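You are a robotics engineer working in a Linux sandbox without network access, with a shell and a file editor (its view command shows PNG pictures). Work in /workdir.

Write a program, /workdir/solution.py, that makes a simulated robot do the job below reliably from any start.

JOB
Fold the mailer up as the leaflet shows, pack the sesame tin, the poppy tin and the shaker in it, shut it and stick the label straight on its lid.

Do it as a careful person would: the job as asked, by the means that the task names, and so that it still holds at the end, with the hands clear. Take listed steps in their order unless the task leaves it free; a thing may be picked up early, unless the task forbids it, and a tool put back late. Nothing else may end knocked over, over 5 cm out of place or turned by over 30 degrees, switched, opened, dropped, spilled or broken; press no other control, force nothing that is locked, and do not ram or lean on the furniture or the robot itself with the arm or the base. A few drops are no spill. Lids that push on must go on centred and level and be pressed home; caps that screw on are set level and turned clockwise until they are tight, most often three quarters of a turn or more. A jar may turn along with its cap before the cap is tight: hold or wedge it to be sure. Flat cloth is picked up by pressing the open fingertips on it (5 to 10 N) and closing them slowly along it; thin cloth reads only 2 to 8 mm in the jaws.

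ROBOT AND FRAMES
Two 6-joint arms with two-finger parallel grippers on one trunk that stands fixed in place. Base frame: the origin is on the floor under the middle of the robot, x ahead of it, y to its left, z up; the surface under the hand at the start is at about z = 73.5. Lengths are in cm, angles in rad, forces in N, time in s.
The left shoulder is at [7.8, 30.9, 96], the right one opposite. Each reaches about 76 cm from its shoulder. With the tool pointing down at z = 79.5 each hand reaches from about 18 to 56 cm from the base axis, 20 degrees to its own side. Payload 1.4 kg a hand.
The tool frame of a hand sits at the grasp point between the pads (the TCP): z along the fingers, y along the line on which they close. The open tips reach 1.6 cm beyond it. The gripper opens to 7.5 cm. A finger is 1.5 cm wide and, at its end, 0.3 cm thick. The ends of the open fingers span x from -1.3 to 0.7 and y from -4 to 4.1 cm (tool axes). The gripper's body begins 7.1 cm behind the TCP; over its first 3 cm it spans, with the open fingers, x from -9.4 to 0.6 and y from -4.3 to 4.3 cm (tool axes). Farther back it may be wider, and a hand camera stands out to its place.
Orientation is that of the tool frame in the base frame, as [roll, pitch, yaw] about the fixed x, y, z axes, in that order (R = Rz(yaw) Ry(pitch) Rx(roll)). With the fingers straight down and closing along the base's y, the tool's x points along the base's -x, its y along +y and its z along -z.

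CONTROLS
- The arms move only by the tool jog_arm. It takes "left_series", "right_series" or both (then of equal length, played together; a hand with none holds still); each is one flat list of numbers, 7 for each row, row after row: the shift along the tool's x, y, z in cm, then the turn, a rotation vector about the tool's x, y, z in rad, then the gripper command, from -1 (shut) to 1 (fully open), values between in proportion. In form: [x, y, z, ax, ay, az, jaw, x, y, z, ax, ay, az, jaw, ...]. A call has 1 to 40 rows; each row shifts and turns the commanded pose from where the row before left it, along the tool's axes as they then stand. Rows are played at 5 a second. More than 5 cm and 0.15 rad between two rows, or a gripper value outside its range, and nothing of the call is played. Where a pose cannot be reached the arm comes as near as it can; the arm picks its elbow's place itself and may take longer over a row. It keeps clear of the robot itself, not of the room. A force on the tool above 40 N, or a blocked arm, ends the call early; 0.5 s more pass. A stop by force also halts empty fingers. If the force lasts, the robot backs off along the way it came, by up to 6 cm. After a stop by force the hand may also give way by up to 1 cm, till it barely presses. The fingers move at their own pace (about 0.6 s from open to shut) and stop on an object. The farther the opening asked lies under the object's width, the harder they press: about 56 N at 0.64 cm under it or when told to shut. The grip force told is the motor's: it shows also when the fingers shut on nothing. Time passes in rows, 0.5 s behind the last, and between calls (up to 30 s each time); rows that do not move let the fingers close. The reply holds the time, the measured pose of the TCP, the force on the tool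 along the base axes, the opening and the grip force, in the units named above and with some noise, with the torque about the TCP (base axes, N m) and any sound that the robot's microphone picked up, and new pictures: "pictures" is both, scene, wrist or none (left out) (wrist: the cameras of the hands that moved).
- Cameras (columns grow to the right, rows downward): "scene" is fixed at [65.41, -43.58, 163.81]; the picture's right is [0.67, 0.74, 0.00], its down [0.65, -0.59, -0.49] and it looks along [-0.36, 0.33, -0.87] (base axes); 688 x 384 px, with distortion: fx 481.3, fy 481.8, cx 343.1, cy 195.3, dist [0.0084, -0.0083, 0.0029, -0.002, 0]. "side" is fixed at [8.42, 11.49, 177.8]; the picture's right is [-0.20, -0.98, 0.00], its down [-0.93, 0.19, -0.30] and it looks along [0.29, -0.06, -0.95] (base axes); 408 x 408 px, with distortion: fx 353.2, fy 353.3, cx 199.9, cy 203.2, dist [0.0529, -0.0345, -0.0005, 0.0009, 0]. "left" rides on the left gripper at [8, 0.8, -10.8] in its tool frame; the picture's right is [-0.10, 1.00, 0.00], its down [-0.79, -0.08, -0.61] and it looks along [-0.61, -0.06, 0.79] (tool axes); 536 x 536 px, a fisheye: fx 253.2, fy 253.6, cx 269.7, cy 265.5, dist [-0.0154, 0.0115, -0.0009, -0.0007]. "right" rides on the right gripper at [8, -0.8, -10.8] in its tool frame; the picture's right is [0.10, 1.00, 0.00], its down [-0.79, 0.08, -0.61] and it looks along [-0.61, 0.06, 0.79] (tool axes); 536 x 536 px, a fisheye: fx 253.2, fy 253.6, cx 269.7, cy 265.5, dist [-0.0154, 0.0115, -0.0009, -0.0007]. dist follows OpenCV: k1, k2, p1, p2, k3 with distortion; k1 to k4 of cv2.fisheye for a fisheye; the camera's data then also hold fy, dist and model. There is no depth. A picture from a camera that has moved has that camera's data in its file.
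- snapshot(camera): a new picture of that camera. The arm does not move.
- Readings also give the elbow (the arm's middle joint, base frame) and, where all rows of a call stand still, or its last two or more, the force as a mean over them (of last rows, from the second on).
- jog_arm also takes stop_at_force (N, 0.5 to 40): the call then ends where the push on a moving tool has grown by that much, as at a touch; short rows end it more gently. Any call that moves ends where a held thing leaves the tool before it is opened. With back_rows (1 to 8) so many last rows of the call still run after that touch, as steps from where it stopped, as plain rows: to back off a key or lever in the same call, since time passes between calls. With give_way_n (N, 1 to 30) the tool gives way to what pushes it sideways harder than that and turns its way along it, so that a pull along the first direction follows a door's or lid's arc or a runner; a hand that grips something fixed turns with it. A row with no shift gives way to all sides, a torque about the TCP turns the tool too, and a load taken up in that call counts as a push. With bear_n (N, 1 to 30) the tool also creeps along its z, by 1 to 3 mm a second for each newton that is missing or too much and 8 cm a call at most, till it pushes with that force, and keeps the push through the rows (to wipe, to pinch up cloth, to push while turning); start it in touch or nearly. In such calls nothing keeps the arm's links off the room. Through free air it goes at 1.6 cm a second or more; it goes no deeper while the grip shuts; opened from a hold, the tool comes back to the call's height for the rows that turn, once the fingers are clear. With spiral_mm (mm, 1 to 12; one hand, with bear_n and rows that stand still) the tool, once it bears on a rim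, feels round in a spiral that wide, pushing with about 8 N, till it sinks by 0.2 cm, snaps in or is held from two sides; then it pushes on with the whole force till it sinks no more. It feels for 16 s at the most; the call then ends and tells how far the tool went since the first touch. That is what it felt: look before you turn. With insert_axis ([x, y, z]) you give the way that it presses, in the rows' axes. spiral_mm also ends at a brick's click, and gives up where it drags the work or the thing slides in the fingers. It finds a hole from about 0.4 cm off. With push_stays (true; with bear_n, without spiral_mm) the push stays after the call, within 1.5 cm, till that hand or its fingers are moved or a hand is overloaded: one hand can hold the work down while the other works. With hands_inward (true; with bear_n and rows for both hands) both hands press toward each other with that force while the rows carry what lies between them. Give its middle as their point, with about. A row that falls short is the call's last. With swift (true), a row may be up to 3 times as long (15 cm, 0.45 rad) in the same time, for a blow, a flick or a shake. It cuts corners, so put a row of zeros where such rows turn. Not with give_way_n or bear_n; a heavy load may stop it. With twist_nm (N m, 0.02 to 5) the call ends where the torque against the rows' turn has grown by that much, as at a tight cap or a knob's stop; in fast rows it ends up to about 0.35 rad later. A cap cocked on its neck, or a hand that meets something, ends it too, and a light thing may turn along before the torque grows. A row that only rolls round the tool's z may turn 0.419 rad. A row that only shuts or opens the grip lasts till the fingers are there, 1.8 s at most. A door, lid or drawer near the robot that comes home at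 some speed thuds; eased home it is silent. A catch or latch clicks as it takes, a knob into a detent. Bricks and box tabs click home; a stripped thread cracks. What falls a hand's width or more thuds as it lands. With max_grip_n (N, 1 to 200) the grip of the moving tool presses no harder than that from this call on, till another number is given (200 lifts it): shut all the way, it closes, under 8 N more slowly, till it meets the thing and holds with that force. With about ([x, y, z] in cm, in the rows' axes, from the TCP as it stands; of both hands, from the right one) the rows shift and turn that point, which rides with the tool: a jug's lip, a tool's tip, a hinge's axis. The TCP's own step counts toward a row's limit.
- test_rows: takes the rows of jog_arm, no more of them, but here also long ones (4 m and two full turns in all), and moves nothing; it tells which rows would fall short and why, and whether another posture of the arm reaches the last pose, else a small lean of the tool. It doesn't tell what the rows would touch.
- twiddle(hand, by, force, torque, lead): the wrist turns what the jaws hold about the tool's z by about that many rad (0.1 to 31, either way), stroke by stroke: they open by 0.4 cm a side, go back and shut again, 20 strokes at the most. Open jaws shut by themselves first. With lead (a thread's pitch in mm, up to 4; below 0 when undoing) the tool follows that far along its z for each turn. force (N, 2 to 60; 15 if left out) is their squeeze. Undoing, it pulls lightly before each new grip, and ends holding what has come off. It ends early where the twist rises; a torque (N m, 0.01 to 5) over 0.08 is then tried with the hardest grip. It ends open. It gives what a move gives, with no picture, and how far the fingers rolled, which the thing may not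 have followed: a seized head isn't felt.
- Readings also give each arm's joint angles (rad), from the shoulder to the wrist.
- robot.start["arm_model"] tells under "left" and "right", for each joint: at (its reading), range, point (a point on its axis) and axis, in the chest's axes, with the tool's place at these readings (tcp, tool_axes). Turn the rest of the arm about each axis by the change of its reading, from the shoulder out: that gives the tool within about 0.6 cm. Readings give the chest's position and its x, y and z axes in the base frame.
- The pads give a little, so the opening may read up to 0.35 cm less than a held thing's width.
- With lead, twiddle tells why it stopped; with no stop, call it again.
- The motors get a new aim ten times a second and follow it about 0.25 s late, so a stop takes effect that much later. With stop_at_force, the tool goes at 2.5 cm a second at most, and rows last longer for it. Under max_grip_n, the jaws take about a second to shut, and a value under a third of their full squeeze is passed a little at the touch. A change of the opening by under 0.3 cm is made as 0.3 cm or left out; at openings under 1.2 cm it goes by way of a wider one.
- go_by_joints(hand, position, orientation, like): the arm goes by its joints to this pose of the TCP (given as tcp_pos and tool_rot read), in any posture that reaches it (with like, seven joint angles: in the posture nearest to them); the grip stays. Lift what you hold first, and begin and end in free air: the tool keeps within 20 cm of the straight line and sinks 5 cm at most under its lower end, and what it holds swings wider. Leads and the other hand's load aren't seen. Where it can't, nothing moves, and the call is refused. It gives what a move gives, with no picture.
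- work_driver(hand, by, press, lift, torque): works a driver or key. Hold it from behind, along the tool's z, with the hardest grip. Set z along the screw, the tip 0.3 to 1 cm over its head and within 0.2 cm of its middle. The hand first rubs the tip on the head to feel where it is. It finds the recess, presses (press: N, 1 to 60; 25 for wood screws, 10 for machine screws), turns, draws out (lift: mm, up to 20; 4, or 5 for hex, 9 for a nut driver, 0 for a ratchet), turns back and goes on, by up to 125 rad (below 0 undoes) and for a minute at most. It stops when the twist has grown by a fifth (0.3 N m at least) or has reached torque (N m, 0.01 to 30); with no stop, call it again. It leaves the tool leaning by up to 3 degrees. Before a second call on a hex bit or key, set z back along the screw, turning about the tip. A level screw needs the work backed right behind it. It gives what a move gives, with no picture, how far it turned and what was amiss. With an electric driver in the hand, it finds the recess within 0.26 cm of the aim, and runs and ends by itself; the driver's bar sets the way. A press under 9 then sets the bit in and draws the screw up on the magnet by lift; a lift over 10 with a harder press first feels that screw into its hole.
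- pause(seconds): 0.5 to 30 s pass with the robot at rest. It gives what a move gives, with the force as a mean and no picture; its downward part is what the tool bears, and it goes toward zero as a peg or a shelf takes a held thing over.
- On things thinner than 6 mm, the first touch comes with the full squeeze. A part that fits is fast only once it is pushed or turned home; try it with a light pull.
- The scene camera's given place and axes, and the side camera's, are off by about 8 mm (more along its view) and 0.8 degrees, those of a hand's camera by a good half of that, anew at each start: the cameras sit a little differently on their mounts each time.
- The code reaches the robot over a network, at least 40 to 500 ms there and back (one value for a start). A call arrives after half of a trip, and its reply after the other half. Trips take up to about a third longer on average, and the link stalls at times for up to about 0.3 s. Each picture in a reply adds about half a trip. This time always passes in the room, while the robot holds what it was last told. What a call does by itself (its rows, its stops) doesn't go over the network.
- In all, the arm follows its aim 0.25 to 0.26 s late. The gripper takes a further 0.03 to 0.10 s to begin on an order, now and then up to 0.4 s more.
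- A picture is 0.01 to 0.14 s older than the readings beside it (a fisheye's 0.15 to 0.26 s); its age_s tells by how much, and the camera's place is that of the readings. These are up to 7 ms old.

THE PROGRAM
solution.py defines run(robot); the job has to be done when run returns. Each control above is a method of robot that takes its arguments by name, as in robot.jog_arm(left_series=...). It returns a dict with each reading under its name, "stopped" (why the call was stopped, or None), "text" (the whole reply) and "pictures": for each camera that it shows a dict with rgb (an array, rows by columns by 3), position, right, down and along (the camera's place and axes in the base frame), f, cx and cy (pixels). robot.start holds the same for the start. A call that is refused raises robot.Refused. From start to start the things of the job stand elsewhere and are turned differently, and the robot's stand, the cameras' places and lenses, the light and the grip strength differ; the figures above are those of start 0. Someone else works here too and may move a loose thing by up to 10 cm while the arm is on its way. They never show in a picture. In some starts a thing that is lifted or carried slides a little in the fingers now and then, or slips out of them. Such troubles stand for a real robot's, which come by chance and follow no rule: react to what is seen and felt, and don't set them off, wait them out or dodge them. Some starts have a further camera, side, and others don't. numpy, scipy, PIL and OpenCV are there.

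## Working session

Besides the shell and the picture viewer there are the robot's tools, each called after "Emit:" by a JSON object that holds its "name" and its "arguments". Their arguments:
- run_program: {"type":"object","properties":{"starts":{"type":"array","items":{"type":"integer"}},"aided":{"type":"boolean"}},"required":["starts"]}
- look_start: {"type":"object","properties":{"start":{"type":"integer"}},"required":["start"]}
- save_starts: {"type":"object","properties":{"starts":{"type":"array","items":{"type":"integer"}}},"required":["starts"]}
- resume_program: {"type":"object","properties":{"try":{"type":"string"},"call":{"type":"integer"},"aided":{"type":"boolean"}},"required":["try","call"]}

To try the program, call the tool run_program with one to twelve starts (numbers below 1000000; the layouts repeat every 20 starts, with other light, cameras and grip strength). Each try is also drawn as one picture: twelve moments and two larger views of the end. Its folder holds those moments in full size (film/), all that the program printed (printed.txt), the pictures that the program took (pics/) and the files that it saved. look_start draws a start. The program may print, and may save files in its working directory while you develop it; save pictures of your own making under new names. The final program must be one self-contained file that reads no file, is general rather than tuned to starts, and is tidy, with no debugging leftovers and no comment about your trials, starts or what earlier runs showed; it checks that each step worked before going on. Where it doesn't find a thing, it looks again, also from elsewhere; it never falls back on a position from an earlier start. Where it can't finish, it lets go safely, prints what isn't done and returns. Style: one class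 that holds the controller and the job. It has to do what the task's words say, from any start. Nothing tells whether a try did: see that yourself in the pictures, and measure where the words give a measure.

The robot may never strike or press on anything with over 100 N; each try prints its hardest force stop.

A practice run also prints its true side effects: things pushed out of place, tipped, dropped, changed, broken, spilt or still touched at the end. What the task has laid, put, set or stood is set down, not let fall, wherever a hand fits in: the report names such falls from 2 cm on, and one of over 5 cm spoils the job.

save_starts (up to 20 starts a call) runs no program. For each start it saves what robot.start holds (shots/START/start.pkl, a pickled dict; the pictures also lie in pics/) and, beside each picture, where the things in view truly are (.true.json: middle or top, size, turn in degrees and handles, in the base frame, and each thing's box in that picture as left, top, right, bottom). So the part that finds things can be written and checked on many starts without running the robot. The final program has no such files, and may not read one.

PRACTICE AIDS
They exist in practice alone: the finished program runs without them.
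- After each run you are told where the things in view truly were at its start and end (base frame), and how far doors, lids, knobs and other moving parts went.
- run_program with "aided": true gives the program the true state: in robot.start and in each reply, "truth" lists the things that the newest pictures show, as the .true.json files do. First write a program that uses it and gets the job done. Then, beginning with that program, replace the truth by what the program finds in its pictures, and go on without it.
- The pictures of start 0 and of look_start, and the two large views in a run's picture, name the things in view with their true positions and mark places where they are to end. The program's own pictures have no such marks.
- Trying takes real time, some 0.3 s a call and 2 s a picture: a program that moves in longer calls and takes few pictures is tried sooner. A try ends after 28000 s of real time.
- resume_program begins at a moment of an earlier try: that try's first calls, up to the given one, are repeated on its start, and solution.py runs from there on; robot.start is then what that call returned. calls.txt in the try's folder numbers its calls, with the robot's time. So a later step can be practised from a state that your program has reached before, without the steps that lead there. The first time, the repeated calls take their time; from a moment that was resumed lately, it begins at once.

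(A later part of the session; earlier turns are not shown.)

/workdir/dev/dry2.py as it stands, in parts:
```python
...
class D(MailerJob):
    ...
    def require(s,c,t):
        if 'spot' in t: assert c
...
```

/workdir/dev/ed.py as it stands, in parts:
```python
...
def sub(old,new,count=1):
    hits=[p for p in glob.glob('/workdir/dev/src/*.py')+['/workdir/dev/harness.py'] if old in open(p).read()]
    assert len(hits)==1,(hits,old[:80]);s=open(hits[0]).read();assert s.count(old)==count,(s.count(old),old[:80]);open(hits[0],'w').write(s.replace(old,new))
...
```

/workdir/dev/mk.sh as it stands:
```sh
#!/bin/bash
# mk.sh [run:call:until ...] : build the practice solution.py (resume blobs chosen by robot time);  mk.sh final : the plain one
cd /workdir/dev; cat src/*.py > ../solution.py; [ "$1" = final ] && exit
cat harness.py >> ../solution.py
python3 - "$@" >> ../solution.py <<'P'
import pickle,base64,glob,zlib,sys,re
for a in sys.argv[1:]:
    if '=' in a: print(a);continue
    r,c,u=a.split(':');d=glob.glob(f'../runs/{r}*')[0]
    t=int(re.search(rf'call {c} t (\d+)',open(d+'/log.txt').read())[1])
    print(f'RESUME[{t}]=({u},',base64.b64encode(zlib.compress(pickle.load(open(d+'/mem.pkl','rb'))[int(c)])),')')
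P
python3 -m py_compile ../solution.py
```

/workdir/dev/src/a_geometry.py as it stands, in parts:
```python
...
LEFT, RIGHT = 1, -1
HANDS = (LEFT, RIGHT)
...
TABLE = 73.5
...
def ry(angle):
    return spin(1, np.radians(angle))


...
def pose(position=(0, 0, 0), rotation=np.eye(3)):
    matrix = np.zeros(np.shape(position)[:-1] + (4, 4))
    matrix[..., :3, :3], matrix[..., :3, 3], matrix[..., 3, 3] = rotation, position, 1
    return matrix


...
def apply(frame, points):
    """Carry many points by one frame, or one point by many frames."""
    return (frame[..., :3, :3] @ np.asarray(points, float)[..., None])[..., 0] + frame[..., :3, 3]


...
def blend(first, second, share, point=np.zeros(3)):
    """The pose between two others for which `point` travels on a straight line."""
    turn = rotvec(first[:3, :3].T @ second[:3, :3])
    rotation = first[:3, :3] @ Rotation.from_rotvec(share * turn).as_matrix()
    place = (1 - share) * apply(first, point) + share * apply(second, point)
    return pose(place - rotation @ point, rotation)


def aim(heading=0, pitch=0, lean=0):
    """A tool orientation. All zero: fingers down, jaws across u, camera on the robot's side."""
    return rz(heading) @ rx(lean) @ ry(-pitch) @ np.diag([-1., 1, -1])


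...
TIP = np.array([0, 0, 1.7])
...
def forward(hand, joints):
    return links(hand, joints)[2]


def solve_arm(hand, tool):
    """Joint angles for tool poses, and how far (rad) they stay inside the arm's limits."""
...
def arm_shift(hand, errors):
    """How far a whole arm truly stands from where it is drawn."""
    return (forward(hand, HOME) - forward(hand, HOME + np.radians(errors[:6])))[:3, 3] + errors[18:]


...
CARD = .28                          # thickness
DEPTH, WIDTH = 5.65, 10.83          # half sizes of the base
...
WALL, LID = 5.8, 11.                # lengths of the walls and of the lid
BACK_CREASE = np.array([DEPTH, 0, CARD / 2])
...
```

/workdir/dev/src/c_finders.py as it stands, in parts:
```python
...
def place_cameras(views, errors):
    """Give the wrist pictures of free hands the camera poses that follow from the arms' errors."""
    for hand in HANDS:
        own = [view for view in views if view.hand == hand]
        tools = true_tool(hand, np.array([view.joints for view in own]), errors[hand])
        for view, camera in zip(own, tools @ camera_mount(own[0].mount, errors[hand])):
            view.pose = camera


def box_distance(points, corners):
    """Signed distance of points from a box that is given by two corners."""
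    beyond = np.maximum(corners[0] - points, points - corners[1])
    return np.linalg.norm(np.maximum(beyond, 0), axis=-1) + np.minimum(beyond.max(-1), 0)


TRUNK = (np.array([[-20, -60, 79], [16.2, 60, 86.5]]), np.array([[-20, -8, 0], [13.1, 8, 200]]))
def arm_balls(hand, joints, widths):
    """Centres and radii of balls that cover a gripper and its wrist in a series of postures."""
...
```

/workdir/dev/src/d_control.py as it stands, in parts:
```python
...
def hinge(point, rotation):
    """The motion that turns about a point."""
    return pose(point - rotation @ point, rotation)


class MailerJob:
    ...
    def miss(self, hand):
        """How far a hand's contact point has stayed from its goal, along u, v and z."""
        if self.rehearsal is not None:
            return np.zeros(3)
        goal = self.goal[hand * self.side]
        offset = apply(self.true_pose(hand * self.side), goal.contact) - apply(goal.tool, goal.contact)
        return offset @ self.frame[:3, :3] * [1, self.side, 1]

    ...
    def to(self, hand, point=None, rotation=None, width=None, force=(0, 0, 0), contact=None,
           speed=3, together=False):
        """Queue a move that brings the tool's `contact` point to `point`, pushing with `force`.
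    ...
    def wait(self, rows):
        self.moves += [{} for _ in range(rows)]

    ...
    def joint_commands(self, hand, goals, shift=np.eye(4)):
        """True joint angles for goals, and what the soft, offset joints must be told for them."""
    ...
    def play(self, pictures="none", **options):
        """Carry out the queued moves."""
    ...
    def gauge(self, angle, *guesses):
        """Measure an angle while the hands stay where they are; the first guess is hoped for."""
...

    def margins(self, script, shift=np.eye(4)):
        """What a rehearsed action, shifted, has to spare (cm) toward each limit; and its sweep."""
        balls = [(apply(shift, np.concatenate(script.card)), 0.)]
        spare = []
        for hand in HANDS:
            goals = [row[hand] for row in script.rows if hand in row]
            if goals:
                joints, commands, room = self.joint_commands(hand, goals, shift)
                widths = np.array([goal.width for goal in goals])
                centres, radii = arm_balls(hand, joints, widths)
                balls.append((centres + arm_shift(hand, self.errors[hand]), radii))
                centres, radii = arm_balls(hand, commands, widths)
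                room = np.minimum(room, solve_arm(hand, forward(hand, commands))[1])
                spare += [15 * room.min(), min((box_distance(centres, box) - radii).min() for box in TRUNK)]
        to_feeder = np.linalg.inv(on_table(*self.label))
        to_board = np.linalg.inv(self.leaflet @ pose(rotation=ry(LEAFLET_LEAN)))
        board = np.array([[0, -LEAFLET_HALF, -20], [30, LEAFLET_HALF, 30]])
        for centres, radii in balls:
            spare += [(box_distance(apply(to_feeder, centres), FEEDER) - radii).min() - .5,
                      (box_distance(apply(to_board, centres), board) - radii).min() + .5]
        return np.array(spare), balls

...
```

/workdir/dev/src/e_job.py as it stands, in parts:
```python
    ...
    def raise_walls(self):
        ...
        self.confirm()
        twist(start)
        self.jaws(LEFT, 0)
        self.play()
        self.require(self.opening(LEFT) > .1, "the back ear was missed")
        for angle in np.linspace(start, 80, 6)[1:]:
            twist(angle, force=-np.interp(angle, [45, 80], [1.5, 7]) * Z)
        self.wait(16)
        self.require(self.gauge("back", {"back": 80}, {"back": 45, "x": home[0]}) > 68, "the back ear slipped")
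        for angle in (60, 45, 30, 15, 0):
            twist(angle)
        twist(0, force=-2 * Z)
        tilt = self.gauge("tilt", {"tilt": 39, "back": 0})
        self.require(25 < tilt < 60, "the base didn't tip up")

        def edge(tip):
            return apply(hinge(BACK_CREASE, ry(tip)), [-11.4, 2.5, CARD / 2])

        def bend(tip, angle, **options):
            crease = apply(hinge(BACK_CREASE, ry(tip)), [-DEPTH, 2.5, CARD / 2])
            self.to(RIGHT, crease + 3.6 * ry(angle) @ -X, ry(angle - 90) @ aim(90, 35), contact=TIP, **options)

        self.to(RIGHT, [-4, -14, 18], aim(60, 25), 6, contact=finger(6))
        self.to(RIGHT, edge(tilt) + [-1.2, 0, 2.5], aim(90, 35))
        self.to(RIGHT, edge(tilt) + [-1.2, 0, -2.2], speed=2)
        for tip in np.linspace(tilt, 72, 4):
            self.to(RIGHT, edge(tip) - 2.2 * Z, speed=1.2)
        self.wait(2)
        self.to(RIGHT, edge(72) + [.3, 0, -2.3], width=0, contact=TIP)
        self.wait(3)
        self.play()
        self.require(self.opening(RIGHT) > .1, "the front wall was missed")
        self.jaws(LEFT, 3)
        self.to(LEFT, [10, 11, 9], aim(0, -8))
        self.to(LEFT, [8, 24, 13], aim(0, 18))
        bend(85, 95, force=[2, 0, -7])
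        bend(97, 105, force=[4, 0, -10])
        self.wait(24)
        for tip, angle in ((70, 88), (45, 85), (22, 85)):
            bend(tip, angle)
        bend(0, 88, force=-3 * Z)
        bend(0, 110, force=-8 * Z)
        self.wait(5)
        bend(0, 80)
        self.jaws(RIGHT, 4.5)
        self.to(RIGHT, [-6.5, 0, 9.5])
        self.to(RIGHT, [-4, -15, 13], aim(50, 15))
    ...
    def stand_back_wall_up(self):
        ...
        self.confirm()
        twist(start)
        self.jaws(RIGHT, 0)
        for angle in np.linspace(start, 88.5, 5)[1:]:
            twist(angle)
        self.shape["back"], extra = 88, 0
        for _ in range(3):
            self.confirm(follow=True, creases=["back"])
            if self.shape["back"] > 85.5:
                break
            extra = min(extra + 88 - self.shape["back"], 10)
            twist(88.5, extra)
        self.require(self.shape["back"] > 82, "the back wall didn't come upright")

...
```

```bash
cd /workdir/dev; sed -n '/def crease_wings/,$p' src/e_job.py; sed -n '/def box_distance/,$p' src/c_finders.py
```

```text
    def crease_wings(self):
        """Both hands pinch a wing and twist it forward, which puts no load on the lid's crease."""
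        start = {side: self.shape["wing", side] for side in HANDS}

        def twist(share, radius=2.3, **options):
            for self.side in HANDS[::-1]:
                turn = rz(start[self.side] + share * (90 - start[self.side]))
                self.to(LEFT, np.array([DEPTH, WING, 11.5]) + radius * turn @ Y, turn @ aim(-90, 50),
                        contact=TIP, together=self.side == LEFT, **options)

        self.both([2, 21, 13], aim(-50, 35), 4, contact=TIP)
        twist(0, 8)
        self.confirm(follow=True)
        twist(0, speed=2)
        twist(0, width=0)
        self.wait(3)
        for share in np.linspace(0, 1, 7)[1:]:
            twist(share)
        self.wait(8)
        self.play()
        held = min(self.opening(hand) for hand in HANDS) > .1
        twist(.75)
        twist(.5)
        twist(.5, width=4)
        self.wait(2)
        twist(.5, 8)
        self.play()
        self.feel([("wing", side) for side in HANDS], held, "a wing was missed")

    def sweep_wing(self, grip, height):
        """One finger swings a wing in, and the jaws squeeze it against the standing lid."""
        def go(point, width, **options):
            self.to(LEFT, LID_CREASE + ry(-self.shape["lid"]) @ point, grip, width,
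                    contact=finger(width, -np.sign(grip[0, 1])), **options)

        def behind_wing(angle):
            return np.array([-.2, WING, height]) + rz(angle) @ [.6, 3.1 - .15 * self.attempt, 0]

        go(behind_wing(0) + 5.5 * Y, 0)
        go(behind_wing(0), 0, speed=2)
        for angle in (25, 50, 75, 100, 120):
            go(behind_wing(angle), 1.1 - behind_wing(angle)[0],
               force=-np.interp(angle, [30, 90], [0, 2.7]) * rz(angle) @ X, speed=1.2)
        go([-2.1, 7.2, height], 2.7, speed=1)
        go([-.25, 6.8, height], 0)
        self.wait(4)
        self.play()
        self.feel([("wing", self.side)], .3 < self.opening(LEFT) < 1, "a wing didn't fold")

    def crease_lid(self):
        """Fold both wings and the tuck flap in, and bend the lid forward."""
        grip = aim(90, -48)
        self.hold_front(-2, 16)
        self.confirm(follow=True)
        self.to(LEFT, [-2, 23, 12], aim(0, 10), 0, contact=TIP)
        self.to(LEFT, [6, 20, 11], ry(-10) @ aim(90, -35))
        self.sweep_wing(grip, 5.4)
        self.to(LEFT, force=-10 * Z)
        self.jaws(RIGHT, 3)
        self.to(RIGHT, [-DEPTH, -5, 9])
        self.to(RIGHT, [-4, -20, 14], aim(90, 40), 0)
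        self.confirm(follow=True, creases=["lid"])
        self.to(RIGHT, [7, -21, 15], aim(90, 50))
        self.side = RIGHT
        self.sweep_wing(aim(-90, 60), 7.3)
        self.side = LEFT
        self.wait(20)
        self.to(RIGHT, [4, -8.5, 13.5], width=5.5, contact=TIP)
        self.wait(2)
        self.to(RIGHT, [4, -13, 14])
        self.crease_flap()

        def bend(angle, spot=(-.25, 7, 5.36), **options):
            self.to(LEFT, LID_CREASE + ry(-angle) @ spot, ry(-angle) @ grip, contact=TIP, **options)

        for angle in np.linspace(0, 63, 5)[1:]:
            bend(angle, force=-(4 + angle / 15) * Z)
        self.wait(16)
        bend(50, force=-2 * Z)
        bend(32, force=-2 * Z)
        bend(32, (-1.5, 8.5, 5.8), width=5)
        self.wait(2)
        bend(32, (-1.5, 14, 8))
        self.to(LEFT, [1, 19, 15], ry(-15) @ aim(70, -25))

    def at_flap(self, angle, spot, width, **options):
        """Queue a move of the right hand's nearer finger to a spot in the standing flap's frame."""
        self.to(RIGHT, LID_CREASE + LID * Z + ry(-angle) @ spot, ry(-min(angle, 68)) @ aim(90, 45), width,
                **{"contact": finger(width, -1), **options})

    def twist_flap(self):
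        """The right hand pinches the tuck flap and twists it forward as far as its wrist goes."""
        self.at_flap(0, [0, -13, 3], 4, contact=TIP)
        self.at_flap(0, [0, -2, 3], 4, contact=TIP)
        self.jaws(RIGHT, 0)
        self.play()
        self.require(self.opening(RIGHT) > .1, "the tuck flap was missed")
        for angle in (20, 45, 68):
            self.at_flap(angle, [0, -2, 3], 0)
        self.shape["flap"] = 60
        self.confirm(follow=True)
        self.at_flap(60, [.2, -2, 3.2], 3)

    def crease_flap(self):
        """One finger pushes the tuck flap down on to the wings: square to it, and as hard as it takes."""
        spot = np.array([.6, -2, 4.2])

        def press(angle, push=0, lead=0):
            self.at_flap(angle + lead, spot, 4.5, force=-push * ry(-angle) @ X, speed=.8)
            return ry(-angle - lead) @ spot

        if self.shape["flap"] < 15:
            self.twist_flap()
        else:
            self.at_flap(5, spot - 11 * Y, 4.5)
            self.confirm(follow=True)
            for angle in (5, 20, 40):
                self.at_flap(angle, spot, 4.5)
        press(55)
        angle, push = 62, 5
        while angle < 106:
            self.require(push < 11, "the tuck flap didn't give")
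            goal = press(min(angle + 10, 104), push, 12)
            self.wait(2)
            self.play()
            u, _, z = goal + self.miss(RIGHT)
            self.require(2.5 < np.hypot(u, z) < 5.8, "the finger slid off the tuck flap")
            angle, before = bearing([z, -u]) + bearing(spot[::-2]), angle
            push += 1.2 if angle < before + 12 else .2
        press(108, push, 10)
        self.wait(8)
        press(100, 1)
        press(65)
        self.at_flap(65, [0, -7, 9], 4.5)
        self.to(RIGHT, [-9, -16, 15], ry(-20) @ aim(90, 40), contact=TIP)

    def tuck_flap(self):
        """One finger pushes the flap in behind the front wall while the other keeps the lid down.

        The left hand stands behind the box, so that it can't slide away.
        """
        rest, flap, radius = self.shape["lid"], self.shape["flap"], 3.5
        half_shut = max(46, rest - 4)

        def on_flap(lid, flap, lean, width, push, up=0, **options):
            # What the push lacks of the moment that holds the lid, the finger adds by friction.
            moment = np.clip(.7 * (lid - rest), 0, 3 * push)
            drag = (moment - push * (radius + LID * cos(flap))) / (LID * sin(flap))
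            point = LID_CREASE + LID * ry(-lid) @ Z + ry(-lid - flap) @ [CARD / 2, 0, radius] + up * Z
            self.to(RIGHT, point, ry(-lean) @ aim(90, 28), width, contact=finger(width),
                    force=ry(-lid - flap) @ [-push, 0, drag], **options)

        self.to(LEFT, [8, 17, 13], aim(-60, 35), 0, contact=TIP, together=True)
        self.to(LEFT, [9, 8, 12], ry(12) @ aim(-90, 37))
        on_flap(rest, flap, 20, 4.3, 0, 4, together=True)
        self.confirm()
        on_flap(rest, flap, 20, 4.3, 0, 1)
        on_flap(half_shut, 72, 20, 4.3, 1.5, speed=.7)
        self.to(LEFT, [8.5, -1, 8])
        self.to(LEFT, [8, -1, 4.5])
        self.to(LEFT, [6.3, -1, 4.2], speed=.6)
        self.play()
        for angle, lean, width, push in ((85, 24, 4.2, 3.5), (100, 28, 4.1, 5.3), (116, 32, 3.8, 7.5)):
            on_flap(half_shut, angle, lean, width, push, speed=.4)
            self.to(LEFT, force=(1.2 - .9 * push) * X, together=True)
            self.play()
        on_flap(60, 116, 32, 3.8, 7.5, speed=.4)
        on_flap(73, 116, 32, 4, 7.5, speed=.4)
        self.play()
        self.require(self.miss(RIGHT)[0] < 2.2, "the finger slid off the tuck flap")

    def shut(self):
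        """Tuck the flap in with one finger of the right hand and press the lid home with the other."""
        def on_lid(lid, lean, width, push, speed=.45):
            self.to(RIGHT, LID_CREASE + ry(-lid) @ [CARD / 2, 0, 7.2], ry(-lean) @ aim(90, 28), width,
                    force=-push * Z, contact=finger(width, -1), speed=speed)

        tucked = self.shape["lid"] > 66
        self.to(RIGHT, [-5, -14, 19], ry(-20) @ aim(70, 28), 6.5, contact=finger(6.5))
        if tucked:
            on_lid(50, 16, 5.5, 0, speed=3)
            self.confirm()
        else:
            self.tuck_flap()
        on_lid(73, 16, 5.5, 3)
        self.to(LEFT, together=True)
        self.play()
        on_lid(78, 14, 6.5, 3)
        on_lid(90, 14, 6.5, 12)
        self.wait(12)
        if not tucked:
            self.to(LEFT, [8.5, 0, 6])
            self.to(LEFT, [8, 12, 12], aim(-90, 37))
        self.to(RIGHT)
        self.to(RIGHT, [-7, 0, 12])
        self.to(RIGHT, [-7, -3, 20])
        self.to(RIGHT, [-4, -18, 19], ry(-10) @ aim(70, 28))

    # ------------------------------------------------------------ the label

    def take_label(self, grip):
        """Scoop up the end of the label that overhangs the feeder, pinch it and peel it off."""
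        before, lower = self.label, -np.sign(grip[2, 1])
        self.frame = on_table(*before) @ pose(FEEDER[1, 2] * Z)
        self.to(RIGHT, [-7, 0, 6], grip, 4, contact=finger(4, lower))
        self.search(RIGHT, [-7, 0, 6], self.find_feeder, "the label isn't on its feeder")
        self.require(np.linalg.norm((self.label - before) * [1, 1, .15]) < 3, "the feeder has moved")
        self.frame = on_table(*self.label) @ pose(FEEDER[1, 2] * Z)
        self.to(RIGHT, [-6.5, 0, -1.2])
        self.to(RIGHT, [-4, 0, -1.2], speed=.6)
        self.to(RIGHT, [-3, 0, .5], speed=.4)
        for width in (3.3, 2.6, 1.9, 1.3):
            self.to(RIGHT, [-2.9, 0, .6], width=width, contact=finger(width, lower))
        self.wait(2)
        self.to(RIGHT, [-2.9, 0, .8], width=0, contact=TIP)
        self.wait(6)
        self.to(RIGHT, [-2.6, 0, 3], speed=.5)
        self.to(RIGHT, [-.5, 0, 6], speed=.5)
        self.to(RIGHT, [-.5, 0, 9], speed=.7)
        self.photograph()
        if self.rehearsal is None:
            self.require(not self.find_feeder([self.views[RIGHT]]), "the label stayed on its feeder")

    def lay_label(self, grip):
        """Lay the label down from its far end, hold it there, let go and press it on all over."""
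        def hold_at(slope, up=0, **options):
            self.to(RIGHT, [5.1, LABEL_V, 5.85 + up] - 7.8 * ry(slope) @ X, grip, 0, contact=TIP, **options)

        def dab(u, v):
            self.to(LEFT, [u, LABEL_V + v, 7.3], aim(-100, 45), 0, contact=TIP)
            self.to(LEFT, [u, LABEL_V + v, 6], speed=.7)
            self.to(LEFT, force=-7 * Z)
            self.wait(2)

        def lift(u, v):
            self.to(LEFT)
            self.to(LEFT, [u, LABEL_V + v, 7.3])

        self.set_place(self.place())
        hold_at(51, 3)
        self.to(LEFT, [9, 7, 18], aim(-115, 45), 0, contact=TIP, together=True)
        self.confirm(follow=True)
        self.to(LEFT, [4, 12, 11], aim(-100, 45))
        hold_at(51, .6, speed=.6)
        hold_at(51, -.2, speed=.2)
        self.wait(2)
        for slope in (40, 30, 20, 12):
            hold_at(slope, speed=.4)
        dab(3.6, 0)
        lift(3.6, 0)
        dab(1.8, .7)
        self.to(RIGHT, [5.1, LABEL_V, 5.85] - 7.8 * ry(12) @ X, width=1.5,
                contact=finger(1.5, -np.sign(grip[2, 1])))
        self.wait(4)
        self.to(RIGHT, [-7, LABEL_V, 7.2], speed=.4)
        self.to(RIGHT, [-10, -14, 13], aim(0, 20))
        lift(1.8, .7)
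        for u in (0, -1.9, -3.7, 1.9, 3.7):
            for v in (-1.8, 1.8):
                dab(u, v)
                lift(u, v)
        self.to(LEFT, [2, 8, 13])

    def label_is_on(self):
        """Whether the label is seen lying flat on the lid."""
        found = [find_label(self.views[hand], around(self.place(), 14), WALL) for hand in HANDS]
        found = [label for label in found if label]
        if found:
            skew = (min(found)[3] - self.shape["yaw"] + 90) % 180 - 90
            self.require(abs(skew) < 10, f"the label has stuck {abs(skew):.0f} degrees askew")
        return bool(found)

    def stick_label(self):
        """Choose the grip that has most room both at the feeder and over the lid, and use it."""
        options = []
        for heading in (90, -90):
            for pitch in (0, -10, -20):
                lay = ry(-45) @ aim(heading, pitch)
                cost = self.best_place(self.rehearse(self.lay_label, lay), (44, 6, 30))[0]
                for take in (lay, ry(15) @ lay, ry(20) @ lay):
                    options.append((cost + self.crowding(self.rehearse(self.take_label, take)), take, lay))
        _, take, lay = min(options, key=lambda option: option[0])
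        self.make_room((44, 6, 30), self.lay_label, lay)
        self.take_label(take)
        self.lay_label(lay)

    # ------------------------------------------------------------ the job

    def steps(self):
        """The job as a list of (what is to be done, the call that does it)."""
        def fold(what, *details):
            return what, partial(self.fold, what, *details)

        def repeat(what, action, check=None):
            return what, partial(self.repeat, what, action, check=check)

        def pair(panel, usual, least):
            return {(panel, side): (usual, least) for side in HANDS}

        lift = {side: (f"lift the {NAME[side]} side flap", self.lift_side_flap, (40, 8, 0),
                       {("outer", side): (20, 12)}, side) for side in HANDS}
        return [
            repeat("find the things", self.survey),
            ("clear the table", self.clear_table),
            *[fold(f"fold the {NAME[side]} back ear", self.fold_back_ear, (33, 3, 0),
                   {("back ear", side): (90, 70)}, side) for side in HANDS],
            fold("raise the walls", self.raise_walls, (33, 3, 0),
                 {"back": (44, 25), "front": (54, 30), "tilt": (0, ANY), "lid": (0, ANY)}),
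            fold("crease the front wall", self.crease_front, (34, 3, -12),
                 {"front": (88, FELT), **pair("front ear", -20, ANY)}),
            fold("fold the front ears", self.fold_front_ears, (40, 8, 0), pair("front ear", 98, FELT)),
            *[fold(*lift[side]) for side in HANDS],
            *[fold(f"roll the {NAME[side]} side wall", self.roll_side_wall, (42, 8, 0),
                   {("outer", side): (90, FELT), ("top", side): (84, FELT), ("inner", side): (96, FELT),
                    "back": (89, FELT), "front": (89, FELT)}, side, lift[side]) for side in HANDS],
            ("pack the tins and the shaker", self.pack_all),
            fold("crease the wings", self.crease_wings, (41, 6, 0), pair("wing", 44, FELT)),
            fold("crease the lid", self.crease_lid, (41, 6, 0),
                 {"lid": (33, 17), "flap": (62, 20), **pair("wing", 102, FELT)}),
            fold("shut the lid", self.shut, (41, 6, 0), {"lid": (90, 82), "flap": (88, 70)}),
            repeat("stick the label on", self.stick_label, self.label_is_on),
        ]

    def run(self):
        steps = self.steps()
        try:
            while steps:
                steps[0][1]()
                steps.pop(0)
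        except RuntimeError as trouble:
            self.let_go()
            print(f"Stopped: {trouble}. Not done: {', '.join(what for what, _ in steps)}.")


def run(robot):
    MailerJob(robot).run()
def box_distance(points, corners):
    """Signed distance of points from a box that is given by two corners."""
    beyond = np.maximum(corners[0] - points, points - corners[1])
    return np.linalg.norm(np.maximum(beyond, 0), axis=-1) + np.minimum(beyond.max(-1), 0)


TRUNK = (np.array([[-20, -60, 79], [16.2, 60, 86.5]]), np.array([[-20, -8, 0], [13.1, 8, 200]]))


def arm_balls(hand, joints, widths):
    """Centres and radii of balls that cover a gripper and its wrist in a series of postures."""
    at, turns, tool = links(hand, joints)
    balls = [(at[4] + 4 * turns[3][..., 2], 4), (at[3], 4), (apply(tool, [8.3, .8 * hand, -12.4]), 2.4)]
    for side in (-1, 1):
        jaw = tool[..., :3, 1] * side * widths[..., None] / 2
        for x, y, z, radius in ((0, .15, 1.3, .4), (-1.2, .4, -.8, 1.2), (-4, .8, -2.6, 1),
                                (-8, .8, -3.8, .8), (0, 1, -4.5, 1)):
            balls.append((apply(tool, [x, side * y, z]) + jaw, radius))
        balls += [(apply(tool, [x, side * 2.8, -8.5]), 1.8) for x in (-1, -8)]
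    centres, radii = zip(*balls)
    return np.stack(centres, -2), np.array(radii)
```

```bash
cd /workdir/dev; cat > p.py <<'E'
from ed import *
sub('''        self.require(self.gauge("back", {"back": 80}, {"back": 45, "x": home[0]}) > 68, "the back ear slipped")''',
'''        back = self.gauge("back", {"back": 80, "tilt": 0}, {"back": 45, "x": home[0]})
        self.require(back > 68, "the back ear slipped")''')
sub('''        def edge(tip):
            return apply(hinge(BACK_CREASE, ry(tip)), [-11.4, 2.5, CARD / 2])

        def bend(tip, angle, **options):
            crease = apply(hinge(BACK_CREASE, ry(tip)), [-DEPTH, 2.5, CARD / 2])
            self.to(RIGHT, crease + 3.6 * ry(angle) @ -X, ry(angle - 90) @ aim(90, 35), contact=TIP, **options)
''','''        self.bend_front_wall(tilt)

    def bend_front_wall(self, tilt):
        """The right hand takes over the tipped base, stands it on end, and lays it down again."""
        front, radius = np.clip(self.shape["front"], 0, 72 - tilt), 3.6

        def on_wall(tip, angle, reach):
            return apply(hinge(BACK_CREASE, ry(tip)), [-DEPTH, 2.5, CARD / 2]) - reach * ry(angle) @ X

        def edge(tip):
            return on_wall(tip, tip + front, WALL)

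        def bend(tip, angle, **options):
            self.to(RIGHT, on_wall(tip, angle, radius), ry(angle - 90) @ aim(90, 35), contact=TIP, **options)
''')
sub('''"the base didn't tip up")

        self.bend''','''"the base didn't tip up")
        self.bend''')
sub("np.linspace(tilt, 72, 4)","np.linspace(tilt, 72 - front, 4)")
sub("edge(72) + [.3","edge(72 - front) + [.3")
sub('''        self.wait(24)
        for tip, angle in ((70''','''        self.wait(20)
        bend(95, 103, force=[3.5, 0, -7])
        self.play()
        radius += np.clip(self.miss(RIGHT)[2] + .5, -2.6, 0)      # the fingers may slide down the wall
        for tip, angle in ((70''')
sub('''            if self.shape["back"] > 85.5:
                break
            extra = min(extra + 88 - self.shape["back"], 10)''','''            if 85.5 < self.shape["back"] < 92:
                break
            extra = np.clip(extra + 88 - self.shape["back"], -5, 10)''')
sub('''        for hand in HANDS:
            tool = self.goal[hand].tool
            x, y, z = apply(tool, -np.clip(TABLE + 17 - tool[2, 3], 2, 10) * Z)
            self.to(hand, [max(x, 27), y, z])
            self.to(hand, [max(x, 30), y + hand * np.clip(18 - hand * (y - self.shape["y"]), 0, 14), z],
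                    blend(tool, pose(rotation=aim(0, 10)), .4)[:3, :3])
''','''        for hand in HANDS:
            tool = self.goal[hand].tool
            back = np.clip(TABLE + 17 - tool[2, 3], 2, 10)
            x, y, z = apply(tool, -back * Z)
            aside = [max(x, 28), y + hand * np.clip(18 - hand * (y - self.shape["y"]), 0, 14), max(z, TABLE + 13)]
            for point, share in ((apply(tool, -.3 * back * Z), 0), ([x, y, z], 0), (aside, .4)):
                self.to(hand, point, blend(tool, pose(rotation=aim(0, 5)), share)[:3, :3])
                for _ in range(12):
                    if self.trunk_room(hand, [self.goal[hand]]) < 1.5:
                        self.goal[hand].tool[0, 3] += 1
''')
sub('''                widths = np.array([goal.width for goal in goals])
                centres, radii = arm_balls(hand, joints, widths)
                balls.append((centres + arm_shift(hand, self.errors[hand]), radii))
                centres, radii = arm_balls(hand, commands, widths)
                room = np.minimum(room, solve_arm(hand, forward(hand, commands))[1])
                spare += [15 * room.min(), min((box_distance(centres, box) - radii).min() for box in TRUNK)]
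''','''                centres, radii = arm_balls(hand, joints, np.array([goal.width for goal in goals]))
                balls.append((centres + arm_shift(hand, self.errors[hand]), radii))
                room = np.minimum(room, solve_arm(hand, forward(hand, commands))[1])
                spare += [15 * room.min(), self.trunk_room(hand, goals, shift)]
''')
sub('''    def margins(self, script''','''    def trunk_room(self, hand, goals, shift=np.eye(4)):
        """How far the poses commanded for a hand's goals stay from the robot's trunk."""
        commands = self.joint_commands(hand, goals, shift)[1]
        centres, radii = arm_balls(hand, commands, np.array([goal.width for goal in goals]))
        return min((box_distance(centres, box) - radii).min() for box in TRUNK)

    def margins(self, script''')
E
python3 p.py; sed -n '/def raise_walls/,/def bend_front_wall/p' src/e_job.py | tail -12; cat dry2.py | head -40; OMP_NUM_THREADS=1 LIM=0.3 timeout 560 python3 dry2.py 2>&1 | cut -c1-200
```

```text
            twist(angle, force=-np.interp(angle, [45, 80], [1.5, 7]) * Z)
        self.wait(16)
        back = self.gauge("back", {"back": 80, "tilt": 0}, {"back": 45, "x": home[0]})
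        self.require(back > 68, "the back ear slipped")
        for angle in (60, 45, 30, 15, 0):
            twist(angle)
        twist(0, force=-2 * Z)
        tilt = self.gauge("tilt", {"tilt": 39, "back": 0})
        self.require(25 < tilt < 60, "the base didn't tip up")
        self.bend_front_wall(tilt)

    def bend_front_wall(self, tilt):
"""dry run of the planner and all steps with a perfect robot and perfect eyes: dry2.py starts..."""
import sys,os,glob,time
exec(''.join(open(f).read() for f in sorted(glob.glob('/workdir/dev/src/*.py'))))
from truth import start,truth
np.set_printoptions(precision=1,suppress=True,linewidth=220)
LEAF={0:(62.5,-6,-2),1:(58.5,-7,3),2:(73,0,0),3:(67,3,0),4:(58.5,10,7),5:(64.5,-5.7,2),6:(60,-7,0),7:(63,-17,0),8:(66,0,-3),9:(61,-12,0),10:(63,-9,-2),11:(61,4,0),12:(65,-5,2),13:(60.5,4,0),14:(59.5,-7,-7),15:(69.5,8,0),16:(66.5,-12,0),17:(73,10,0),18:(67.5,-18,-2),19:(65,-1,0)}
EDGE={2:25,17:24,10:19,19:19,8:19,3:19,5:19,12:19,15:19}
class R:
    def __init__(s,n): s.start=start(n);s.r={**s.start,'text':'click','stopped':None}
class D(MailerJob):
    def send(s,series,**k):
        s.reply=s.robot.r;s.n+=1;s.t+=.7+.2*len(next(iter(series.values())))
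    def true_pose(s,h): return s.reached[h].tool if hasattr(s,'reached') else super().true_pose(h)
    def take_rows(s,stride=1):
        rows=super().take_rows(stride)
        if s.rehearsal is None and rows: s.rows+=[{**s.reached,**r} for r in rows];s.card.append(rim_points(s.shape))
        return rows
    def measure2(s): pass
    def photograph(s): s.play();s.views={1:0,-1:0}
    def holds(s,c): return True
    def require(s,c,t):
        if 'spot' in t: assert c
    def find_goods(s,v,n): return n
    def find_feeder(s,v): return True
    def measure(s,spread,guesses=({},)): return SimpleNamespace(shape={**s.shape,**guesses[0]},points=999,share=1)
    def label_is_on(s): return True
    def trim_command(s): pass
    def set_aside(s,n,w=None): super().set_aside(n,w);s.notes.append(n[:3]+str(s.goods[n]))
    def carry(s,p):
        super().carry(p)
        if s.rehearsal is None: s.notes.append('->'+str(p[-1]))
    def search_blank(s,v): return s.true
    def fit_loosely(s,v,sh): return None
    def setup(s,n):
        T=truth(n);m=T['mailer'];s.true={**FLAT,'x':m['centre'][0],'y':m['centre'][1],'yaw':m['yaw']+90};s.n=s.t=0
        s.goods={k:np.array(T[k]['centre'][:2]) for k in GOODS};s.label=np.array([*T['label']['centre'][:2],T['label']['yaw']+90]);s.leaflet=on_table(*LEAF[n])
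        g=plane(WORK_AREA,0,MAP_STEP);s.table=(g[...,0]>EDGE.get(n,15))&(g[...,1]<55)
    def survey(s):
        s.photograph=lambda:(s.play(),setattr(s,'views',{h:SimpleNamespace() for h in HANDS}))
        try: super().survey()
0 calls 152 t 601 cpu 50  | crease front wall HH:0.3
1 calls 157 t 618 cpu 66  | crease front wall HH:0.3
2 calls 154 t 612 cpu 42  | find things cF:-0.4 | clear table cF:-0.4 | fold left back ear cF:-0.4 | crease front wall HH:0.3
3 calls 151 t 594 cpu 42  | crease front wall HH:0.3
4 calls 150 t 599 cpu 49  | crease front wall HH:0.3 | shut lid rF:0.2
5 calls 151 t 593 cpu 38  | crease front wall HH:0.3
6 calls 151 t 591 cpu 37  | crease front wall HH:0.3
7 calls 151 t 597 cpu 36  | crease front wall HH:0.3
8 calls 151 t 589 cpu 45  | crease front wall HH:0.3
9 calls 152 t 596 cpu 43  | crease front wall HH:0.3
10 calls 152 t 601 cpu 45  | find things cF:-0.6 cL:-0.3 | clear table cF:-0.6 cL:-0.3 | fold left back ear cF:-0.6 cL:-0.3 | crease front wall HH:0.3
11 calls 161 t 634 cpu 63  | crease front wall HH:0.3
12 calls 152 t 596 cpu 46  | find things cF:-0.2 | clear table cF:-0.2 | fold left back ear cF:-0.2 | crease front wall HH:0.3
13 calls 154 t 604 cpu 46  | crease front wall HH:0.3
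14 calls 156 t 611 cpu 47  | crease front wall HH:0.3
15 calls 151 t 592 cpu 40  | crease front wall HH:0.3
16 calls 154 t 610 cpu 36  | crease front wall HH:0.3
17 calls 145 t 579 cpu 35  | crease front wall HH:0.3
18 calls 152 t 597 cpu 32  | find things cF:-0.6 | clear table cF:-0.6 | fold left back ear cF:-0.6 | crease front wall HH:0.3
19 calls 149 t 593 cpu 39  | find things cL:-0.6 | clear table cL:-0.6 | fold left back ear cL:-0.6 | crease front wall HH:0.3
```

```bash
cd /workdir/dev; ./mk.sh; cp -r src src_073; ls /workdir/runs | tail -2
```

```text
072_start94
072_start97
```

Emit:
{"name": "run_program", "arguments": {"starts": [120,121,122,123,125,131,133,135,136,137,138,139], "aided": true}}

```text
start 120: the program ran to its end; ended at 989 s after 210 calls; force stops 0; side effects: none; picture: runs/073_start120/film.png
truly, at the start (base frame, cm): mailer middle [27.8, -11.0, 73.6], turned -102.0 degrees; sesame tin middle [54.9, 8.5, 74.7], turned 28.0 degrees; mailer inside top [28.2, -11.1, 73.8], turned -102.0 degrees; poppy tin middle [47.6, 31.8, 74.7], turned 169.0 degrees; shaker middle [45.6, 5.2, 75.2], turned -57.0 degrees; label middle [36.1, -40.3, 81.0], turned -63.0 degrees; mailer back wall middle [36.2, -12.8, 73.6], turned to -0.0 degrees (shut 90.0, open 0.0); mailer front wall middle [19.5, -9.3, 73.6], turned to 0.0 degrees (shut 90.0, open 0.0); mailer right back ear middle [33.4, -25.4, 73.6], turned to 0.0 degrees (shut 90.0, open 0.0); mailer right outer wall middle [25.0, -24.5, 73.6], turned to 0.0 degrees (shut 90.0, open 0.0); mailer lid middle [44.4, -14.5, 73.6], turned to -0.0 degrees (shut 90.0, open 0.0); mailer right wall top middle [24.3, -27.6, 73.6], turned to 0.0 degrees (shut 90.0, open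 0.0); mailer right front ear middle [16.9, -22.0, 73.6], turned to -0.0 degrees (shut 90.0, open 0.0); mailer left back ear middle [38.7, 0.0, 73.6], turned to 0.0 degrees (shut 90.0, open 0.0); mailer left outer wall middle [30.6, 2.4, 73.6], turned to 0.0 degrees (shut 90.0, open 0.0); mailer right lid wing middle [42.1, -26.1, 73.6], turned to 0.0 degrees (shut 90.0, open 0.0)
truly, at the end (base frame, cm): mailer middle [44.3, 5.2, 73.6], turned -63.0 degrees; sesame tin middle [48.7, 1.0, 75.0], turned -10.0 degrees; mailer inside top [44.7, 5.4, 73.8], turned -63.0 degrees; poppy tin middle [45.5, 6.6, 75.0], turned 106.0 degrees; shaker middle [42.5, 11.6, 75.5], turned -89.0 degrees; label middle [45.6, 3.2, 79.4], turned -64.0 degrees; mailer left wall top middle [39.6, 14.7, 79.5], turned to 83.5 degrees (shut 90.0, open 0.0); mailer left back ear middle [42.4, 16.0, 76.4], turned to 89.5 degrees (shut 90.0, open 0.0); mailer right front ear middle [46.2, -5.6, 76.4], turned to 89.7 degrees (shut 90.0, open 0.0); mailer left outer wall middle [39.5, 14.9, 76.6], turned to 89.6 degrees (shut 90.0, open 0.0); mailer right wall top middle [49.0, -4.2, 79.5], turned to 83.3 degrees (shut 90.0, open 0.0); mailer left inner wall middle [39.8, 14.3, 76.7], turned to 95.7 degrees (shut 90.0, open 0.0); mailer left lid wing middle [40.2, 13.6, 77.1], turned to 99.8 degrees (shut 90.0, open 0.0); mailer left front ear middle [36.8, 13.2, 76.4], turned to 89.6 degrees (shut 90.0, open 0.0); mailer right outer wall middle [49.2, -4.5, 76.6], turned to 89.6 degrees (shut 90.0, open 0.0); mailer right inner wall middle [48.8, -3.8, 76.7], turned to 96.0 degrees (shut 90.0, open 0.0)
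truly, parts that move: mailer back wall turns from 90 (shut) to 0 (open) degrees: -0 at the start, -0 to 92.4 on the way, 91.1 at the end; mailer front wall turns from 90 (shut) to 0 (open) degrees: 0 at the start, 0 to 153.9 on the way, 89.3 at the end; mailer right back ear turns from 90 (shut) to 0 (open) degrees: 0 at the start, 0 to 91.3 on the way, 89.5 at the end; mailer right outer wall turns from 90 (shut) to 0 (open) degrees: 0 at the start, 0 to 90.1 on the way, 89.6 at the end; mailer lid turns from 90 (shut) to 0 (open) degrees: -0 at the start, -1.1 to 91.3 on the way, 91.3 at the end; mailer right wall top turns from 90 (shut) to 0 (open) degrees: 0 at the start, 0 to 97.1 on the way, 83.3 at the end; mailer right front ear turns from 90 (shut) to 0 (open) degrees: -0 at the start, -45.9 to 172.1 on the way, 89.7 at the end; mailer left back ear turns from 90 (shut) to 0 (open) degrees: 0 at the start, 0 to 91.5 on the way, 89.5 at the end
While trying to crease the lid: stopped in row 3 (right hand): the arm was blocked; the commanded pose is now the measured one

start 121: the program ran to its end; ended at 958 s after 190 calls; force stops 0; side effects: none; picture: runs/073_start121/film.png
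truly, at the start (base frame, cm): mailer middle [25.5, 11.0, 73.6], turned -90.0 degrees; sesame tin middle [57.1, 25.4, 74.7], turned -97.0 degrees; mailer inside top [25.9, 11.0, 73.8], turned -90.0 degrees; poppy tin middle [54.5, 40.0, 74.7], turned 159.0 degrees; shaker middle [36.0, 33.9, 75.2], turned 44.0 degrees; label middle [40.8, -25.2, 81.0], turned -64.0 degrees; mailer right outer wall middle [25.5, -2.7, 73.6], turned to 0.0 degrees (shut 90.0, open 0.0); mailer right back ear middle [34.0, -1.9, 73.6], turned to 0.0 degrees (shut 90.0, open 0.0); mailer right wall top middle [25.6, -5.9, 73.6], turned to 0.0 degrees (shut 90.0, open 0.0); mailer left inner wall middle [25.4, 31.2, 73.6], turned to 0.0 degrees (shut 90.0, open 0.0); mailer left wall top middle [25.4, 28.0, 73.6], turned to 0.0 degrees (shut 90.0, open 0.0); mailer right inner wall middle [25.6, -9.1, 73.6], turned to 0.0 degrees (shut 90.0, open 0.0); mailer right front ear middle [17.1, -2.0, 73.6], turned to -0.0 degrees (shut 90.0, open 0.0); mailer back wall middle [34.0, 11.1, 73.6], turned to -0.0 degrees (shut 90.0, open 0.0); mailer left outer wall middle [25.4, 24.8, 73.6], turned to 0.0 degrees (shut 90.0, open 0.0); mailer left back ear middle [33.8, 24.1, 73.6], turned to 0.0 degrees (shut 90.0, open 0.0)
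truly, at the end (base frame, cm): mailer middle [44.1, 5.5, 73.6], turned -63.0 degrees; sesame tin middle [47.4, 1.3, 75.0], turned -153.0 degrees; poppy tin middle [44.8, 6.5, 75.0], turned 87.0 degrees; shaker middle [41.9, 11.0, 75.5], turned -24.0 degrees; label middle [45.3, 3.8, 79.4], turned -62.0 degrees; mailer left wall top middle [39.3, 14.9, 79.5], turned to 83.1 degrees (shut 90.0, open 0.0); label feeder middle [44.2, -23.5, 77.2], turned -64.0 degrees; mailer left back ear middle [42.1, 16.3, 76.4], turned to 89.5 degrees (shut 90.0, open 0.0); mailer left outer wall middle [39.2, 15.2, 76.6], turned to 89.6 degrees (shut 90.0, open 0.0); mailer left inner wall middle [39.5, 14.5, 76.7], turned to 96.2 degrees (shut 90.0, open 0.0); mailer right front ear middle [46.1, -5.3, 76.4], turned to 89.9 degrees (shut 90.0, open 0.0); mailer right wall top middle [48.9, -3.9, 79.5], turned to 82.0 degrees (shut 90.0, open 0.0); mailer left lid wing middle [40.0, 13.7, 77.1], turned to 103.1 degrees (shut 90.0, open 0.0); mailer left front ear middle [36.5, 13.4, 76.4], turned to 89.6 degrees (shut 90.0, open 0.0); mailer right outer wall middle [49.1, -4.2, 76.6], turned to 89.6 degrees (shut 90.0, open 0.0); mailer right inner wall middle [48.7, -3.5, 76.7], turned to 97.2 degrees (shut 90.0, open 0.0)
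truly, parts that move: mailer right outer wall turns from 90 (shut) to 0 (open) degrees: 0 at the start, 0 to 90.1 on the way, 89.6 at the end; mailer right back ear turns from 90 (shut) to 0 (open) degrees: 0 at the start, 0 to 91.4 on the way, 89.5 at the end; mailer right wall top turns from 90 (shut) to 0 (open) degrees: 0 at the start, 0 to 89 on the way, 82 at the end; mailer left inner wall turns from 90 (shut) to 0 (open) degrees: 0 at the start, 0 to 108.7 on the way, 96.2 at the end; mailer left wall top turns from 90 (shut) to 0 (open) degrees: 0 at the start, 0 to 84.3 on the way, 83.1 at the end; mailer right inner wall turns from 90 (shut) to 0 (open) degrees: 0 at the start, -0.1 to 108.8 on the way, 97.2 at the end; mailer right front ear turns from 90 (shut) to 0 (open) degrees: -0 at the start, -35.6 to 172.1 on the way, 89.9 at the end; mailer back wall turns from 90 (shut) to 0 (open) degrees: -0 at the start, -0 to 92 on the way, 91.1 at the end
While trying to raise the walls: the back ear slipped
While trying to raise the walls: the back ear slipped
While trying to raise the walls: the back ear slipped
While trying to raise the walls: the back ear slipped

start 122: the program ran to its end; ended at 799 s after 163 calls; force stops 0; side effects: none; picture: runs/073_start122/film.png
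truly, at the start (base frame, cm): mailer middle [41.0, -12.2, 73.6], turned -61.0 degrees; sesame tin middle [65.4, 16.0, 74.7], turned 112.0 degrees; mailer inside top [41.4, -12.0, 73.8], turned -61.0 degrees; poppy tin middle [49.6, 25.2, 74.7], turned -139.0 degrees; shaker middle [59.8, 31.4, 75.2], turned -37.0 degrees; label middle [39.8, -41.1, 81.0], turned -62.0 degrees; mailer front wall middle [33.6, -16.3, 73.6], turned to 0.0 degrees (shut 90.0, open 0.0); mailer right front ear middle [40.0, -27.6, 73.6], turned to -0.0 degrees (shut 90.0, open 0.0); mailer right outer wall middle [47.7, -24.2, 73.6], turned to 0.0 degrees (shut 90.0, open 0.0); mailer back wall middle [48.5, -8.1, 73.6], turned to -0.0 degrees (shut 90.0, open 0.0); mailer right wall top middle [49.3, -27.1, 73.6], turned to 0.0 degrees (shut 90.0, open 0.0); mailer right back ear middle [54.7, -19.5, 73.6], turned to 0.0 degrees (shut 90.0, open 0.0); mailer left front ear middle [27.4, -4.9, 73.6], turned to -0.0 degrees (shut 90.0, open 0.0); mailer right inner wall middle [50.8, -29.9, 73.6], turned to 0.0 degrees (shut 90.0, open 0.0); mailer left outer wall middle [34.4, -0.2, 73.6], turned to 0.0 degrees (shut 90.0, open 0.0); label feeder middle [43.2, -39.3, 77.2], turned -62.0 degrees
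truly, at the end (base frame, cm): mailer middle [44.4, 5.6, 73.6], turned -63.0 degrees; sesame tin middle [48.2, 1.3, 75.0], turned 63.0 degrees; mailer inside top [44.8, 5.8, 73.8], turned -63.0 degrees; poppy tin middle [45.3, 6.8, 75.0], turned 162.0 degrees; shaker middle [42.2, 11.2, 75.5], turned -101.0 degrees; label middle [45.3, 3.6, 79.4], turned -63.0 degrees; mailer left wall top middle [39.6, 14.9, 79.5], turned to 82.4 degrees (shut 90.0, open 0.0); mailer left back ear middle [42.3, 16.3, 76.4], turned to 89.5 degrees (shut 90.0, open 0.0); mailer left outer wall middle [39.4, 15.2, 76.6], turned to 89.6 degrees (shut 90.0, open 0.0); mailer left inner wall middle [39.7, 14.6, 76.7], turned to 96.8 degrees (shut 90.0, open 0.0); mailer right front ear middle [46.4, -5.2, 76.4], turned to 89.6 degrees (shut 90.0, open 0.0); mailer right wall top middle [49.2, -3.8, 79.5], turned to 83.1 degrees (shut 90.0, open 0.0); mailer left lid wing middle [40.2, 13.8, 77.1], turned to 103.2 degrees (shut 90.0, open 0.0); mailer left front ear middle [36.7, 13.4, 76.4], turned to 89.6 degrees (shut 90.0, open 0.0); mailer right outer wall middle [49.4, -4.1, 76.6], turned to 89.6 degrees (shut 90.0, open 0.0); mailer right inner wall middle [49.1, -3.4, 76.7], turned to 96.1 degrees (shut 90.0, open 0.0)
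truly, parts that move: mailer front wall turns from 90 (shut) to 0 (open) degrees: 0 at the start, 0 to 156.6 on the way, 89.4 at the end; mailer right front ear turns from 90 (shut) to 0 (open) degrees: -0 at the start, -54.6 to 172.1 on the way, 89.6 at the end; mailer right outer wall turns from 90 (shut) to 0 (open) degrees: 0 at the start, 0 to 90 on the way, 89.6 at the end; mailer back wall turns from 90 (shut) to 0 (open) degrees: -0 at the start, -0 to 92 on the way, 91 at the end; mailer right wall top turns from 90 (shut) to 0 (open) degrees: 0 at the start, 0 to 92.4 on the way, 83.1 at the end; mailer right back ear turns from 90 (shut) to 0 (open) degrees: 0 at the start, 0 to 91.2 on the way, 89.5 at the end; mailer left front ear turns from 90 (shut) to 0 (open) degrees: -0 at the start, -54.6 to 172.1 on the way, 89.6 at the end; mailer right inner wall turns from 90 (shut) to 0 (open) degrees: 0 at the start, 0 to 110.2 on the way, 96.1 at the end

start 123: the program ran to its end; ended at 876 s after 175 calls; force stops 0; side effects: none; picture: runs/073_start123/film.png
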